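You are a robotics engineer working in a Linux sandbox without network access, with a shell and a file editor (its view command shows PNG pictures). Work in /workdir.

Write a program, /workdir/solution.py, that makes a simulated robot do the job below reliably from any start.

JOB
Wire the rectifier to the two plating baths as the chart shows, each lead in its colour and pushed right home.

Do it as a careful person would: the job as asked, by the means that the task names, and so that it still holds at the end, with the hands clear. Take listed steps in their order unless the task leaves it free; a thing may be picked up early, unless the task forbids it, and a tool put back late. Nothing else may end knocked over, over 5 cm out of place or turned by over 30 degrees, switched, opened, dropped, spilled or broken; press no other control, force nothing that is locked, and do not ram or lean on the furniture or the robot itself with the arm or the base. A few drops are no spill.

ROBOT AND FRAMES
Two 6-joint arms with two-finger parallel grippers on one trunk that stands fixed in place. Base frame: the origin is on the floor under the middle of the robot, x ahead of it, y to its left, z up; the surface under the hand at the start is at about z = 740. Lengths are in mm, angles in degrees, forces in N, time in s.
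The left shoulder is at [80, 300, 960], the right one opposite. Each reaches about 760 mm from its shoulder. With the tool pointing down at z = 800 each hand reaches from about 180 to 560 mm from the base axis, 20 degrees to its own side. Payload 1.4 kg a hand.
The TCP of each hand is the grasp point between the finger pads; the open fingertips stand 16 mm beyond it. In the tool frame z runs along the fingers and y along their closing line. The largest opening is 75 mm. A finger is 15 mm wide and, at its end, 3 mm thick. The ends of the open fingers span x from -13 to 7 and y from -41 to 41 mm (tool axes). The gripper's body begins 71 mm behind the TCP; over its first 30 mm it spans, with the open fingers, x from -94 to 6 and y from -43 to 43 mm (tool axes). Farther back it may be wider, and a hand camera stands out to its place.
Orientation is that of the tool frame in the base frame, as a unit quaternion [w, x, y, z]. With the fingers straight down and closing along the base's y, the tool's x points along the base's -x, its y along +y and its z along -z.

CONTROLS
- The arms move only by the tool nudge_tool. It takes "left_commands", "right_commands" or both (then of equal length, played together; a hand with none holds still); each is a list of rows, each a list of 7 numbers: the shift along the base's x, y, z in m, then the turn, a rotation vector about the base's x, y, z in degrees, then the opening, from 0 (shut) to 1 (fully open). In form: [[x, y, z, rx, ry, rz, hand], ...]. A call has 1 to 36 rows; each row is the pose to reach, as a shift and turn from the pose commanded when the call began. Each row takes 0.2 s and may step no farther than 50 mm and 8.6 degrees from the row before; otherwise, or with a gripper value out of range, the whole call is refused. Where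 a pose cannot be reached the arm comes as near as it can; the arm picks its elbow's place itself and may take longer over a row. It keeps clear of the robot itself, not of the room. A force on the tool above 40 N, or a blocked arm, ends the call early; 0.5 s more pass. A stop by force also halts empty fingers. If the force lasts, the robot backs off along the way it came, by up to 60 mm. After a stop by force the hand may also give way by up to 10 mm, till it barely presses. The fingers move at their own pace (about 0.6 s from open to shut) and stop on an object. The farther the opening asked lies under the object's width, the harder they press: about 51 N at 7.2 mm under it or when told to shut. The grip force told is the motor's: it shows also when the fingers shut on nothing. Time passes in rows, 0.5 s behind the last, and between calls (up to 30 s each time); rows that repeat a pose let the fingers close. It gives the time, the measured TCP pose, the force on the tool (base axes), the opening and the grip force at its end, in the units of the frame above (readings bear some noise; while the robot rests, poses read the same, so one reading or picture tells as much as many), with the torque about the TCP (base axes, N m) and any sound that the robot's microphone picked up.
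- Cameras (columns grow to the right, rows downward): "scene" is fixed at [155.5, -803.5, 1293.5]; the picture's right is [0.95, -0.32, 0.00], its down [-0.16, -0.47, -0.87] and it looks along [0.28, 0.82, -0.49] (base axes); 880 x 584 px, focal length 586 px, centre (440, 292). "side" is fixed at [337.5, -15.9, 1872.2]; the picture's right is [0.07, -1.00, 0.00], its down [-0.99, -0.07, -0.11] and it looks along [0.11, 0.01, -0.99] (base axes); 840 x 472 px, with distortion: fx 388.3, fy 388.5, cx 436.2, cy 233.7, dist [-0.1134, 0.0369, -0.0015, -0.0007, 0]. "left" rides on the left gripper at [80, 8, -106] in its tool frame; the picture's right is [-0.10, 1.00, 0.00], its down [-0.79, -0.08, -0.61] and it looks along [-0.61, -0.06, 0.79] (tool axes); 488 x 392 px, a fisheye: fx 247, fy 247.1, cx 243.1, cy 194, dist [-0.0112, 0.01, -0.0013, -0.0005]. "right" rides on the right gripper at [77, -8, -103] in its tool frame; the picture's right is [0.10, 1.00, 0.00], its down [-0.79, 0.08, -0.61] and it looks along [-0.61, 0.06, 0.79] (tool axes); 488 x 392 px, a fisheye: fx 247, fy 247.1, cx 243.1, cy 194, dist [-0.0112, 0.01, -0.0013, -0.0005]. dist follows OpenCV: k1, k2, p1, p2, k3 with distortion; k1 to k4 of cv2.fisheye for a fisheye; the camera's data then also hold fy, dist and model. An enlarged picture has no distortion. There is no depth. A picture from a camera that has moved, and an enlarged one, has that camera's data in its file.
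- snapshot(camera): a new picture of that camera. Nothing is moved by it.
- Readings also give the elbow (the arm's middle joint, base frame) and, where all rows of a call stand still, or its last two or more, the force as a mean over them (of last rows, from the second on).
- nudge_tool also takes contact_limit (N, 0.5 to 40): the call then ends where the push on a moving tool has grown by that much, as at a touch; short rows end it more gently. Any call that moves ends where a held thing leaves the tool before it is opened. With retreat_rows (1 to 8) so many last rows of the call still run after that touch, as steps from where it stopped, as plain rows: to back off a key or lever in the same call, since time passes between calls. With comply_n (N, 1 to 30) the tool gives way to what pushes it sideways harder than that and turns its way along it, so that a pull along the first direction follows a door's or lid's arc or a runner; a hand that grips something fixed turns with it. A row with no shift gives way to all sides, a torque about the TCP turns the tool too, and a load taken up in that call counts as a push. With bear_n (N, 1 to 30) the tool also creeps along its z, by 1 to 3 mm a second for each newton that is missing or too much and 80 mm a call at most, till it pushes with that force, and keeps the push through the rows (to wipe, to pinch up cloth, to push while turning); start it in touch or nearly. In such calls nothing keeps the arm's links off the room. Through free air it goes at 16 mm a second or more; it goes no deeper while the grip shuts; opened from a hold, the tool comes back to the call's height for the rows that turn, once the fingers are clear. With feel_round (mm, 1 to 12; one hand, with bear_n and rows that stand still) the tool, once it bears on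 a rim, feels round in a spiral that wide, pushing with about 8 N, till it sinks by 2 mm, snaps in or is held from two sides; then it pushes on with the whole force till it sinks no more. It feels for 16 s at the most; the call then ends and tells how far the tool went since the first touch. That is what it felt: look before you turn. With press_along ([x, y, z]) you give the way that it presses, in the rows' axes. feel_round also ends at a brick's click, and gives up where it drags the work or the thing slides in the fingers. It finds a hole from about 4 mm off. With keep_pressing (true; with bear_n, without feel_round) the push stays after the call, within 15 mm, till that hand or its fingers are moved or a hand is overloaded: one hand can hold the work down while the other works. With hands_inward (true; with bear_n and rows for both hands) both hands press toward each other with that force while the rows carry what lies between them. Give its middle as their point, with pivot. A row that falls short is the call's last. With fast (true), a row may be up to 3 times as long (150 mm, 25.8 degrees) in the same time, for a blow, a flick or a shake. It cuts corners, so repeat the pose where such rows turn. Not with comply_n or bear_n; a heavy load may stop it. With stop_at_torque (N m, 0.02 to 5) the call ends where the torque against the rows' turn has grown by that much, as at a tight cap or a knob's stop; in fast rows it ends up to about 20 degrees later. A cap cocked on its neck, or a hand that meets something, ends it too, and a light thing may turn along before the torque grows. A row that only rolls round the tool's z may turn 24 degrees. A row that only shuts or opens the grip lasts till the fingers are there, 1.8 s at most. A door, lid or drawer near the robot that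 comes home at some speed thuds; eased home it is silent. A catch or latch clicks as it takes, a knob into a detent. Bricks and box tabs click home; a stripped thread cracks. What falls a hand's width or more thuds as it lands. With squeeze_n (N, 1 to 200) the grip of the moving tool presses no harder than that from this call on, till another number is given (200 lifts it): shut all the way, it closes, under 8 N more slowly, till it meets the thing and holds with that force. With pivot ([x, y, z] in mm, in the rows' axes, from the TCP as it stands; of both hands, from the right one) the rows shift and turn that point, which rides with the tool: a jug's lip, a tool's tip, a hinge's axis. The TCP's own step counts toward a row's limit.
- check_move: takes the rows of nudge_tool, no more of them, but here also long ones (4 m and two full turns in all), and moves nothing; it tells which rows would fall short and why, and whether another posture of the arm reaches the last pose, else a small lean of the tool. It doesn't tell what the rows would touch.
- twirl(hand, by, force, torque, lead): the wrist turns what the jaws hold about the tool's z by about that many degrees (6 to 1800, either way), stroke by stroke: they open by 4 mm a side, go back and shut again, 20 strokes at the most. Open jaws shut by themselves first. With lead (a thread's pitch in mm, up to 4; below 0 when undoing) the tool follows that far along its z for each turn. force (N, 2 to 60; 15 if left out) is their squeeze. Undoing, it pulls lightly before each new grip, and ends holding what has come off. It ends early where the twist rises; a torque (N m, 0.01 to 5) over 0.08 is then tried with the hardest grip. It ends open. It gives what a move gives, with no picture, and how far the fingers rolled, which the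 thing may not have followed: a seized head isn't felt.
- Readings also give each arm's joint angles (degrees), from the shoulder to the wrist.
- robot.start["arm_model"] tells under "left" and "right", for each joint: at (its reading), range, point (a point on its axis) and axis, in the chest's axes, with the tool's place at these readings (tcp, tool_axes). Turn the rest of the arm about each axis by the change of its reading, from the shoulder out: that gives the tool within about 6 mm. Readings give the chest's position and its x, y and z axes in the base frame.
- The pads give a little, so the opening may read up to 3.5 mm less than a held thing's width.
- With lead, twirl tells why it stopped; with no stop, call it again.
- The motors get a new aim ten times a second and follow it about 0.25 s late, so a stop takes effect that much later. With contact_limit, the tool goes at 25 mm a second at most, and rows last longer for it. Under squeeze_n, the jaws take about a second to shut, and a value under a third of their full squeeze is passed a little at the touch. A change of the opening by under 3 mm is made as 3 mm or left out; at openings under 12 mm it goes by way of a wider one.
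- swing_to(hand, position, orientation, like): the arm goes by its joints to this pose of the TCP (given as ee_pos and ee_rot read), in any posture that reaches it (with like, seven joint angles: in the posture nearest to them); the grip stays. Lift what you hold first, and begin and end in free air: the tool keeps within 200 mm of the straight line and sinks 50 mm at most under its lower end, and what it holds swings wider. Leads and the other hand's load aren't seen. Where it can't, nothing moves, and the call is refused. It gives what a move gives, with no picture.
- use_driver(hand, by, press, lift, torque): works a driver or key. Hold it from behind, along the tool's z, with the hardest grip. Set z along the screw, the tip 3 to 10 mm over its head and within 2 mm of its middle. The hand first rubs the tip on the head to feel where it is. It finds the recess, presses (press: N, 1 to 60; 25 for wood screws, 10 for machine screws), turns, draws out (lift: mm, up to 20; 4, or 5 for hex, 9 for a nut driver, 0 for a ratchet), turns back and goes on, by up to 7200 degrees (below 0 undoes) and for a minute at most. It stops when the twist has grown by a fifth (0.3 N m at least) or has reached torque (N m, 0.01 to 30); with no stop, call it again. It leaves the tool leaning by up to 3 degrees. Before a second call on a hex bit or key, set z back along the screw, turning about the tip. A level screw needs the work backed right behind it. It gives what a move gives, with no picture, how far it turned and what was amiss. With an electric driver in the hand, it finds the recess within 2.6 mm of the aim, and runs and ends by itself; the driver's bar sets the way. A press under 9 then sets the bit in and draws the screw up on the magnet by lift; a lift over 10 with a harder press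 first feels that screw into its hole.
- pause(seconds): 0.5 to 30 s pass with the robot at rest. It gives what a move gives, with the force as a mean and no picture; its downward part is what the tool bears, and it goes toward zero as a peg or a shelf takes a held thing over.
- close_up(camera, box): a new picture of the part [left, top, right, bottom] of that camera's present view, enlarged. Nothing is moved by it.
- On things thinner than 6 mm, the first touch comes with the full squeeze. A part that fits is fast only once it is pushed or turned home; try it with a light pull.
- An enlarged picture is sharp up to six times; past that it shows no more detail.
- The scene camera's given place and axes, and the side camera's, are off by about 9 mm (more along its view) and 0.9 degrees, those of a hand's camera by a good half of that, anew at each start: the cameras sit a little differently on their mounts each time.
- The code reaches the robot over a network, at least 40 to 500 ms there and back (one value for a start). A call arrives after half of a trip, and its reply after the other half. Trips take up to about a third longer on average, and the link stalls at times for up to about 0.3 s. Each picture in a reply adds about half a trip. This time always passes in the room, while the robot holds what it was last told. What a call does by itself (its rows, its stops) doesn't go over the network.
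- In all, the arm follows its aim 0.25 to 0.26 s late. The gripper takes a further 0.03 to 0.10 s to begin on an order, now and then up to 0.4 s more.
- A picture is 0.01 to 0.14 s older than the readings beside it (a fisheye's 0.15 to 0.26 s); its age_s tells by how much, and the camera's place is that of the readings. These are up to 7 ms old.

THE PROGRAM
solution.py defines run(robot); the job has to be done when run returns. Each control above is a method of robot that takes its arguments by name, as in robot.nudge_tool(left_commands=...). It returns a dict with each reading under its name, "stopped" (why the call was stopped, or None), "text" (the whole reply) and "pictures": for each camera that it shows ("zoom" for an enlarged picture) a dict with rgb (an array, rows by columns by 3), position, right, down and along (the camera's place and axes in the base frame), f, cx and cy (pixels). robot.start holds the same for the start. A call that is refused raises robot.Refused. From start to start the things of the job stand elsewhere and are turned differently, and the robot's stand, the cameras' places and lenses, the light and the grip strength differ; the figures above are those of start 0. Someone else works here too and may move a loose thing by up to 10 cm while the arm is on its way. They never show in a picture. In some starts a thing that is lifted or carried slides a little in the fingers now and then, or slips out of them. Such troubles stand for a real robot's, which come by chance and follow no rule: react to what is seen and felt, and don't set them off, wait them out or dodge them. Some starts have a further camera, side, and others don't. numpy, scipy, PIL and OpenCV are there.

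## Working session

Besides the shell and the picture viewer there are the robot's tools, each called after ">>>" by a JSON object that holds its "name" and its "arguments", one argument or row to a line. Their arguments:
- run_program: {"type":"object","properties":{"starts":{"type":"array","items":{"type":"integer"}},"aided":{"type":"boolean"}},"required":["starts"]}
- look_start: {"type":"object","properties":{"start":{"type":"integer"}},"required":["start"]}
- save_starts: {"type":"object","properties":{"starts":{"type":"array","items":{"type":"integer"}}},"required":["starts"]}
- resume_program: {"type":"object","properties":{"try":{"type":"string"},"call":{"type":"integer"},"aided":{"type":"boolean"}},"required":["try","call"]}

Start 0 reads:
t: 0.0
left_ee_pos: [397.6, 301.2, 884.5]
left_ee_rot: [0.002, 0.0, 1.0, -0.005]
left_wrist_force: [0.1, 0.8, 0.3]
left_wrist_torque: [0.01, 0.0, 0.01]
left_grip_width: 75.1
left_grasp_force: 0.1
left_joint angles: [-0.4, 26.7, 0.0, 93.4, 59.7, 89.4, -0.4]
left_elbow: [199.0, 301.0, 1196.0]
right_ee_pos: [396.4, -303.1, 884.1]
right_ee_rot: [-0.001, 0.0, 1.0, -0.003]
right_wrist_force: [-0.6, 0.7, -0.4]
right_wrist_torque: [-0.01, 0.04, 0.02]
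right_grip_width: 75.1
right_grasp_force: 0.0
right_joint angles: [-0.3, 26.7, 0.0, 93.5, 59.8, 90.4, -0.3]
right_elbow: [198.8, -301.1, 1196.1]
chest position: [-0.0, -0.1, 959.9]
chest axes: [[1.0, 0.0, 0.0], [0.0, 1.0, 0.0], [0.0, 0.0, 1.0]]
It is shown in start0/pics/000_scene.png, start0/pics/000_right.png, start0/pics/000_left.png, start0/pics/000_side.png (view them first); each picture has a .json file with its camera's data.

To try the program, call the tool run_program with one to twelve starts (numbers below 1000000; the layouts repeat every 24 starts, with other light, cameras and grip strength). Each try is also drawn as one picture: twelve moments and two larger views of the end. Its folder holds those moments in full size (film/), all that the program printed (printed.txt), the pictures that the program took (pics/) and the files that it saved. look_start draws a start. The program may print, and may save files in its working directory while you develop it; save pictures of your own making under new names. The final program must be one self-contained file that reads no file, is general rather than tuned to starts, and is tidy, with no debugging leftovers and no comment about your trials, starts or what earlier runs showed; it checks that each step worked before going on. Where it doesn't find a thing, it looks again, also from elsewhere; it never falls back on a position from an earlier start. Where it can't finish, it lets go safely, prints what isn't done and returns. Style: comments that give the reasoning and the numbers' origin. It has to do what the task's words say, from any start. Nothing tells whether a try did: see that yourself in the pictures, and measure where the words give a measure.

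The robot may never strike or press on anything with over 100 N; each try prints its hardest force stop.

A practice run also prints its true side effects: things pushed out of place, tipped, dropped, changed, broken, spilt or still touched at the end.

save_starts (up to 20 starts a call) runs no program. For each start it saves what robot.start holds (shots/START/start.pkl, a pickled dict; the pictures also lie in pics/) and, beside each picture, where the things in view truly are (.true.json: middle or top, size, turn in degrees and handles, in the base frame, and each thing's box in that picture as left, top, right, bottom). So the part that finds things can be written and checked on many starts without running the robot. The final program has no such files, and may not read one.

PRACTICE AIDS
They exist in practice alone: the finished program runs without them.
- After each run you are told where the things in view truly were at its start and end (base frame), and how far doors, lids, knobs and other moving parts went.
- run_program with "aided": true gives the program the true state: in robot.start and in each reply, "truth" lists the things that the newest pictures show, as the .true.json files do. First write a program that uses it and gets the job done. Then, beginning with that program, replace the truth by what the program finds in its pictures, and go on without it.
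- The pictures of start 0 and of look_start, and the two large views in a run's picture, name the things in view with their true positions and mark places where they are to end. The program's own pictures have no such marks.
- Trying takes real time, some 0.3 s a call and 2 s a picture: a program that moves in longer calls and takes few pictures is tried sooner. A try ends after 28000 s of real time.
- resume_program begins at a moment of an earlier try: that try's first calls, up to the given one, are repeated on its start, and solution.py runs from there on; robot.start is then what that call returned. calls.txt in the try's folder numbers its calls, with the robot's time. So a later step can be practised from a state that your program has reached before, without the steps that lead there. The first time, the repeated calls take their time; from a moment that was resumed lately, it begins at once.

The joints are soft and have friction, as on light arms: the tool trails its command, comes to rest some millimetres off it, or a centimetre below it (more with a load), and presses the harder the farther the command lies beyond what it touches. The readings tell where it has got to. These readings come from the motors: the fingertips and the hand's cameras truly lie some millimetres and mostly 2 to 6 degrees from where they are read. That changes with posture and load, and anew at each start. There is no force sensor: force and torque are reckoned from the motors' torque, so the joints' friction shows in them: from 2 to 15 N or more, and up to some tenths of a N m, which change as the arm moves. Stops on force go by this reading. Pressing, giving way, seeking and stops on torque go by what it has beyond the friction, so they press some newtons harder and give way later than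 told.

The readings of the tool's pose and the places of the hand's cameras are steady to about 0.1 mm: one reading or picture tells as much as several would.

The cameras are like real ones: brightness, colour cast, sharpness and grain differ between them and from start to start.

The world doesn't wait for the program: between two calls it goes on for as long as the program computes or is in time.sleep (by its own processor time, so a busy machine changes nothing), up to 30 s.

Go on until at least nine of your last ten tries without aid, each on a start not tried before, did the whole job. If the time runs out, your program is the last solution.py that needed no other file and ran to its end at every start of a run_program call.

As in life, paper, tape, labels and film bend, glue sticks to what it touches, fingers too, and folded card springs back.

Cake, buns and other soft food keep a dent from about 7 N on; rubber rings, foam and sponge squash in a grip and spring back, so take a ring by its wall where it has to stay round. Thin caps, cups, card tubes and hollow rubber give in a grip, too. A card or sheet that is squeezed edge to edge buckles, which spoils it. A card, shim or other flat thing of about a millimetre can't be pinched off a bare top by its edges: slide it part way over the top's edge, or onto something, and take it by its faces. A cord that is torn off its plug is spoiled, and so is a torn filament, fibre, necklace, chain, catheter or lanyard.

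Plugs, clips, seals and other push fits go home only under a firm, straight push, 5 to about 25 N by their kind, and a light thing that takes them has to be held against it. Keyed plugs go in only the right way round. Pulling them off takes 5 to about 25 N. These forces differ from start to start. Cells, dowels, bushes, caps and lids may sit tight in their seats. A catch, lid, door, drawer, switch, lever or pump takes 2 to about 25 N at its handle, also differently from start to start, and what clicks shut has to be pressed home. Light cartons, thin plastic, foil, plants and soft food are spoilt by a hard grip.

```bash
cd /workdir && ls -laR . | head -50 && for f in start0/pics/*.json; do echo $f; cat $f; echo; done
```

```text
.:
total 16
drwxr-xr-x  4 agent agent 4096 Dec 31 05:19 .
drwxr-xr-x 22 root  root  4096 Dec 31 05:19 ..
drwxr-xr-x  2 agent agent 4096 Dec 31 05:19 pics
drwxr-xr-x  3 agent agent 4096 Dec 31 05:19 start0

./pics:
total 8
drwxr-xr-x 2 agent agent 4096 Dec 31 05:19 .
drwxr-xr-x 4 agent agent 4096 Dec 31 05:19 ..

./start0:
total 12
drwxr-xr-x 3 agent agent 4096 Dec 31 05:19 .
drwxr-xr-x 4 agent agent 4096 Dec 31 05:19 ..
drwxr-xr-x 2 agent agent 4096 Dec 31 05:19 pics

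./start0/pics:
total 2044
drwxr-xr-x 2 agent agent   4096 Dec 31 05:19 .
drwxr-xr-x 3 agent agent   4096 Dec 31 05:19 ..
-rw-r--r-- 1 agent agent    272 Jan  1  1970 000_left.json
-rw-r--r-- 1 agent agent 294978 Jan  1  1970 000_left.png
-rw-r--r-- 1 agent agent    272 Jan  1  1970 000_right.json
-rw-r--r-- 1 agent agent 264478 Jan  1  1970 000_right.png
-rw-r--r-- 1 agent agent    196 Jan  1  1970 000_scene.json
-rw-r--r-- 1 agent agent 898107 Jan  1  1970 000_scene.png
-rw-r--r-- 1 agent agent    276 Jan  1  1970 000_side.json
-rw-r--r-- 1 agent agent 600745 Jan  1  1970 000_side.png
start0/pics/000_left.json
{"position": [317.1, 309.1, 990.1], "right": [0.0978, 0.9951, -0.0095], "down": [0.785, -0.0712, 0.6154], "along": [0.6118, -0.0677, -0.7881], "f": 247.0, "cx": 243.1, "cy": 194.0, "fy": 247.1, "dist": [-0.0112, 0.01, -0.0013, -0.0005], "model": "fisheye", "age_s": 0.206}
start0/pics/000_right.json
{"position": [318.8, -309.5, 987.3], "right": [-0.0972, 0.9952, -0.0064], "down": [0.7883, 0.081, 0.6099], "along": [0.6074, 0.0543, -0.7925], "f": 247.0, "cx": 243.1, "cy": 194.0, "fy": 247.1, "dist": [-0.0112, 0.01, -0.0013, -0.0005], "model": "fisheye", "age_s": 0.235}
start0/pics/000_scene.json
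{"position": [155.5, -803.5, 1293.5], "right": [0.9466, -0.3224, 0.0], "down": [-0.1586, -0.4657, -0.8706], "along": [0.2806, 0.8241, -0.492], "f": 585.6, "cx": 440.0, "cy": 292.0, "age_s": 0.031}
start0/pics/000_side.json
{"position": [337.5, -15.9, 1872.2], "right": [0.0676, -0.9977, 0.0], "down": [-0.9918, -0.0672, -0.1084], "along": [0.1082, 0.0073, -0.9941], "f": 388.3, "cx": 436.2, "cy": 233.7, "fy": 388.5, "dist": [-0.1134, 0.0369, -0.0015, -0.0007, 0], "model": "radial", "age_s": 0.024}
```

View /workdir/start0/pics/000_scene.png

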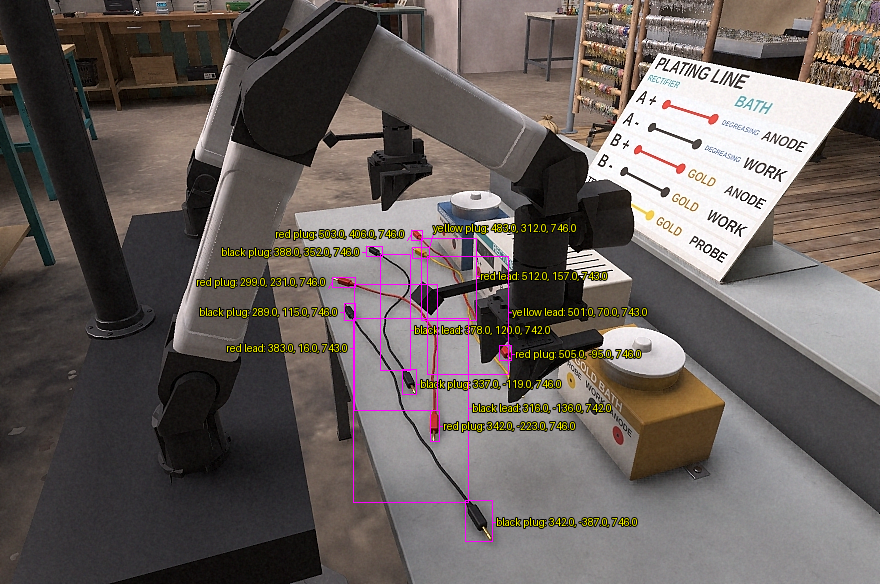

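View /workdir/start0/pics/000_right.png

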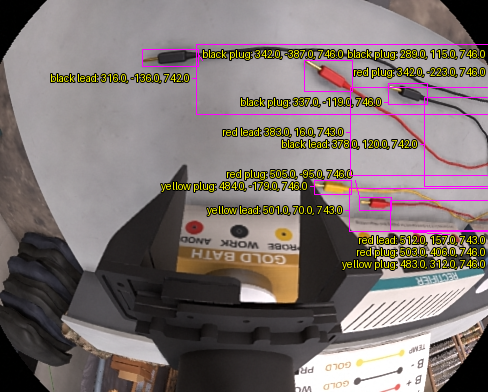

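View /workdir/start0/pics/000_left.png

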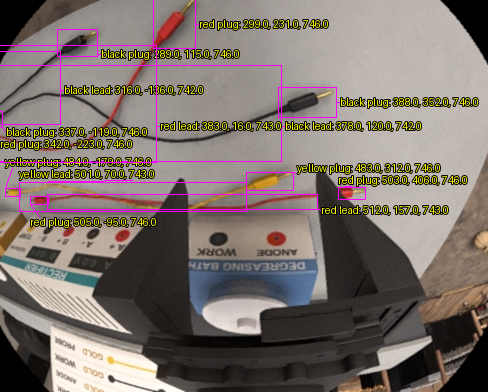

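View /workdir/start0/pics/000_side.png

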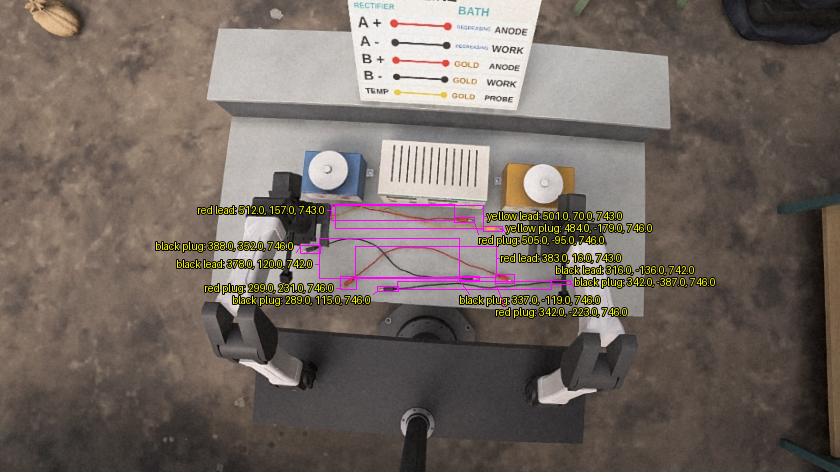

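>>> {"name": "save_starts", "arguments": {
  "starts": [0,1,2,3,4,5,6,7,8,9,10,11,12,13,14,15,16,17,18,19]
}}

```text
shots/0: start.pkl, pics/000_scene.true.json, pics/000_right.true.json, pics/000_left.true.json, pics/000_side.true.json
shots/1: start.pkl, pics/000_scene.true.json, pics/000_right.true.json, pics/000_left.true.json, pics/000_side.true.json
shots/2: start.pkl, pics/000_scene.true.json, pics/000_right.true.json, pics/000_left.true.json, pics/000_side.true.json
shots/3: start.pkl, pics/000_scene.true.json, pics/000_right.true.json, pics/000_left.true.json, pics/000_side.true.json
shots/4: start.pkl, pics/000_scene.true.json, pics/000_right.true.json, pics/000_left.true.json, pics/000_side.true.json
shots/5: start.pkl, pics/000_scene.true.json, pics/000_right.true.json, pics/000_left.true.json, pics/000_side.true.json
shots/6: start.pkl, pics/000_scene.true.json, pics/000_right.true.json, pics/000_left.true.json, pics/000_side.true.json
shots/7: start.pkl, pics/000_scene.true.json, pics/000_right.true.json, pics/000_left.true.json, pics/000_side.true.json
shots/8: start.pkl, pics/000_scene.true.json, pics/000_right.true.json, pics/000_left.true.json, pics/000_side.true.json
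shots/9: start.pkl, pics/000_scene.true.json, pics/000_right.true.json, pics/000_left.true.json, pics/000_side.true.json
shots/10: start.pkl, pics/000_scene.true.json, pics/000_right.true.json, pics/000_left.true.json, pics/000_side.true.json
shots/11: start.pkl, pics/000_scene.true.json, pics/000_right.true.json, pics/000_left.true.json, pics/000_side.true.json
shots/12: start.pkl, pics/000_scene.true.json, pics/000_right.true.json, pics/000_left.true.json, pics/000_side.true.json
shots/13: start.pkl, pics/000_scene.true.json, pics/000_right.true.json, pics/000_left.true.json, pics/000_side.true.json
shots/14: start.pkl, pics/000_scene.true.json, pics/000_right.true.json, pics/000_left.true.json, pics/000_side.true.json
shots/15: start.pkl, pics/000_scene.true.json, pics/000_right.true.json, pics/000_left.true.json, pics/000_side.true.json
shots/16: start.pkl, pics/000_scene.true.json, pics/000_right.true.json, pics/000_left.true.json, pics/000_side.true.json
shots/17: start.pkl, pics/000_scene.true.json, pics/000_right.true.json, pics/000_left.true.json, pics/000_side.true.json
shots/18: start.pkl, pics/000_scene.true.json, pics/000_right.true.json, pics/000_left.true.json, pics/000_side.true.json
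shots/19: start.pkl, pics/000_scene.true.json, pics/000_right.true.json, pics/000_left.true.json, pics/000_side.true.json
```

>>> {"name": "save_starts", "arguments": {
  "starts": [20,21,22,23,24,25,26,27,28,29,30,31,32,33,34,35,36,37,38,39]
}}

```text
shots/20: start.pkl, pics/000_scene.true.json, pics/000_right.true.json, pics/000_left.true.json, pics/000_side.true.json
shots/21: start.pkl, pics/000_scene.true.json, pics/000_right.true.json, pics/000_left.true.json, pics/000_side.true.json
shots/22: start.pkl, pics/000_scene.true.json, pics/000_right.true.json, pics/000_left.true.json, pics/000_side.true.json
shots/23: start.pkl, pics/000_scene.true.json, pics/000_right.true.json, pics/000_left.true.json, pics/000_side.true.json
shots/24: start.pkl, pics/000_scene.true.json, pics/000_right.true.json, pics/000_left.true.json, pics/000_side.true.json
shots/25: start.pkl, pics/000_scene.true.json, pics/000_right.true.json, pics/000_left.true.json, pics/000_side.true.json
shots/26: start.pkl, pics/000_scene.true.json, pics/000_right.true.json, pics/000_left.true.json, pics/000_side.true.json
shots/27: start.pkl, pics/000_scene.true.json, pics/000_right.true.json, pics/000_left.true.json, pics/000_side.true.json
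shots/28: start.pkl, pics/000_scene.true.json, pics/000_right.true.json, pics/000_left.true.json, pics/000_side.true.json
shots/29: start.pkl, pics/000_scene.true.json, pics/000_right.true.json, pics/000_left.true.json, pics/000_side.true.json
shots/30: start.pkl, pics/000_scene.true.json, pics/000_right.true.json, pics/000_left.true.json, pics/000_side.true.json
shots/31: start.pkl, pics/000_scene.true.json, pics/000_right.true.json, pics/000_left.true.json, pics/000_side.true.json
shots/32: start.pkl, pics/000_scene.true.json, pics/000_right.true.json, pics/000_left.true.json, pics/000_side.true.json
shots/33: start.pkl, pics/000_scene.true.json, pics/000_right.true.json, pics/000_left.true.json, pics/000_side.true.json
shots/34: start.pkl, pics/000_scene.true.json, pics/000_right.true.json, pics/000_left.true.json, pics/000_side.true.json
shots/35: start.pkl, pics/000_scene.true.json, pics/000_right.true.json, pics/000_left.true.json, pics/000_side.true.json
shots/36: start.pkl, pics/000_scene.true.json, pics/000_right.true.json, pics/000_left.true.json, pics/000_side.true.json
shots/37: start.pkl, pics/000_scene.true.json, pics/000_right.true.json, pics/000_left.true.json, pics/000_side.true.json
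shots/38: start.pkl, pics/000_scene.true.json, pics/000_right.true.json, pics/000_left.true.json, pics/000_side.true.json
shots/39: start.pkl, pics/000_scene.true.json, pics/000_right.true.json, pics/000_left.true.json, pics/000_side.true.json
```

```bash
cd /workdir && nproc && free -g && python3 -c "import cv2, scipy, numpy, PIL, sys; print(sys.version, cv2.__version__, scipy.__version__, numpy.__version__, PIL.__version__)"; pip list 2>/dev/null; fc-list | head; which gcc g++
```

```text
2
               total        used        free      shared  buff/cache   available
Mem:               3           0           3           0           0           3
Swap:              0           0           0
3.13.15 (main, Aug  5 2026, 12:25:43) [GCC 15.3.0] 4.12.0 1.16.1 2.3.5 12.3.0bash: fc-list: command not found
which: no gcc in (/usr/local/sbin:/usr/local/bin:/usr/sbin:/usr/bin:/sbin:/bin)
which: no g++ in (/usr/local/sbin:/usr/local/bin:/usr/sbin:/usr/bin:/sbin:/bin)
```

```bash
cd /workdir && mkdir -p dev v && cat > dev/sheet.py <<'E'
import sys,cv2,numpy as np
def sheet(ims,cols,out,w=None,labels=None):
    ims=[cv2.imread(i) if isinstance(i,str) else i for i in ims]
    if w: ims=[cv2.resize(i,(w,int(i.shape[0]*w/i.shape[1])),interpolation=cv2.INTER_AREA if w<i.shape[1] else cv2.INTER_CUBIC) for i in ims]
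    H=max(i.shape[0] for i in ims);W=max(i.shape[1] for i in ims)
    rows=(len(ims)+cols-1)//cols
    S=np.zeros((rows*H,cols*W,3),np.uint8)
    for k,i in enumerate(ims):
        i=i.copy()
        if labels: 
            cv2.putText(i,str(labels[k]),(4,16),0,0.55,(0,0,0),3);cv2.putText(i,str(labels[k]),(4,16),0,0.55,(0,255,255),1)
        S[k//cols*H:k//cols*H+i.shape[0],k%cols*W:k%cols*W+i.shape[1]]=i
    cv2.imwrite(out,S)
if __name__=='__main__':
    out=sys.argv[1];cols=int(sys.argv[2]);w=int(sys.argv[3])
    sheet(sys.argv[4:],cols,out,w or None,['/'.join(a.split('/')[-3:]) for a in sys.argv[4:]])
E
python3 - <<'E'
import sys;sys.path.insert(0,'dev')
from sheet import *
for j in range(2):
    sheet([cv2.imread(f'shots/{i}/pics/000_side.png')[0:360,170:690] for i in range(j*12,j*12+12)],3,f'v/side{j}.png',660,list(range(j*12,j*12+12)))
    sheet([cv2.imread(f'shots/{i}/pics/000_scene.png') for i in range(j*12,j*12+12)],3,f'v/scene{j}.png',660,list(range(j*12,j*12+12)))
E
```

```text
(no output)
```

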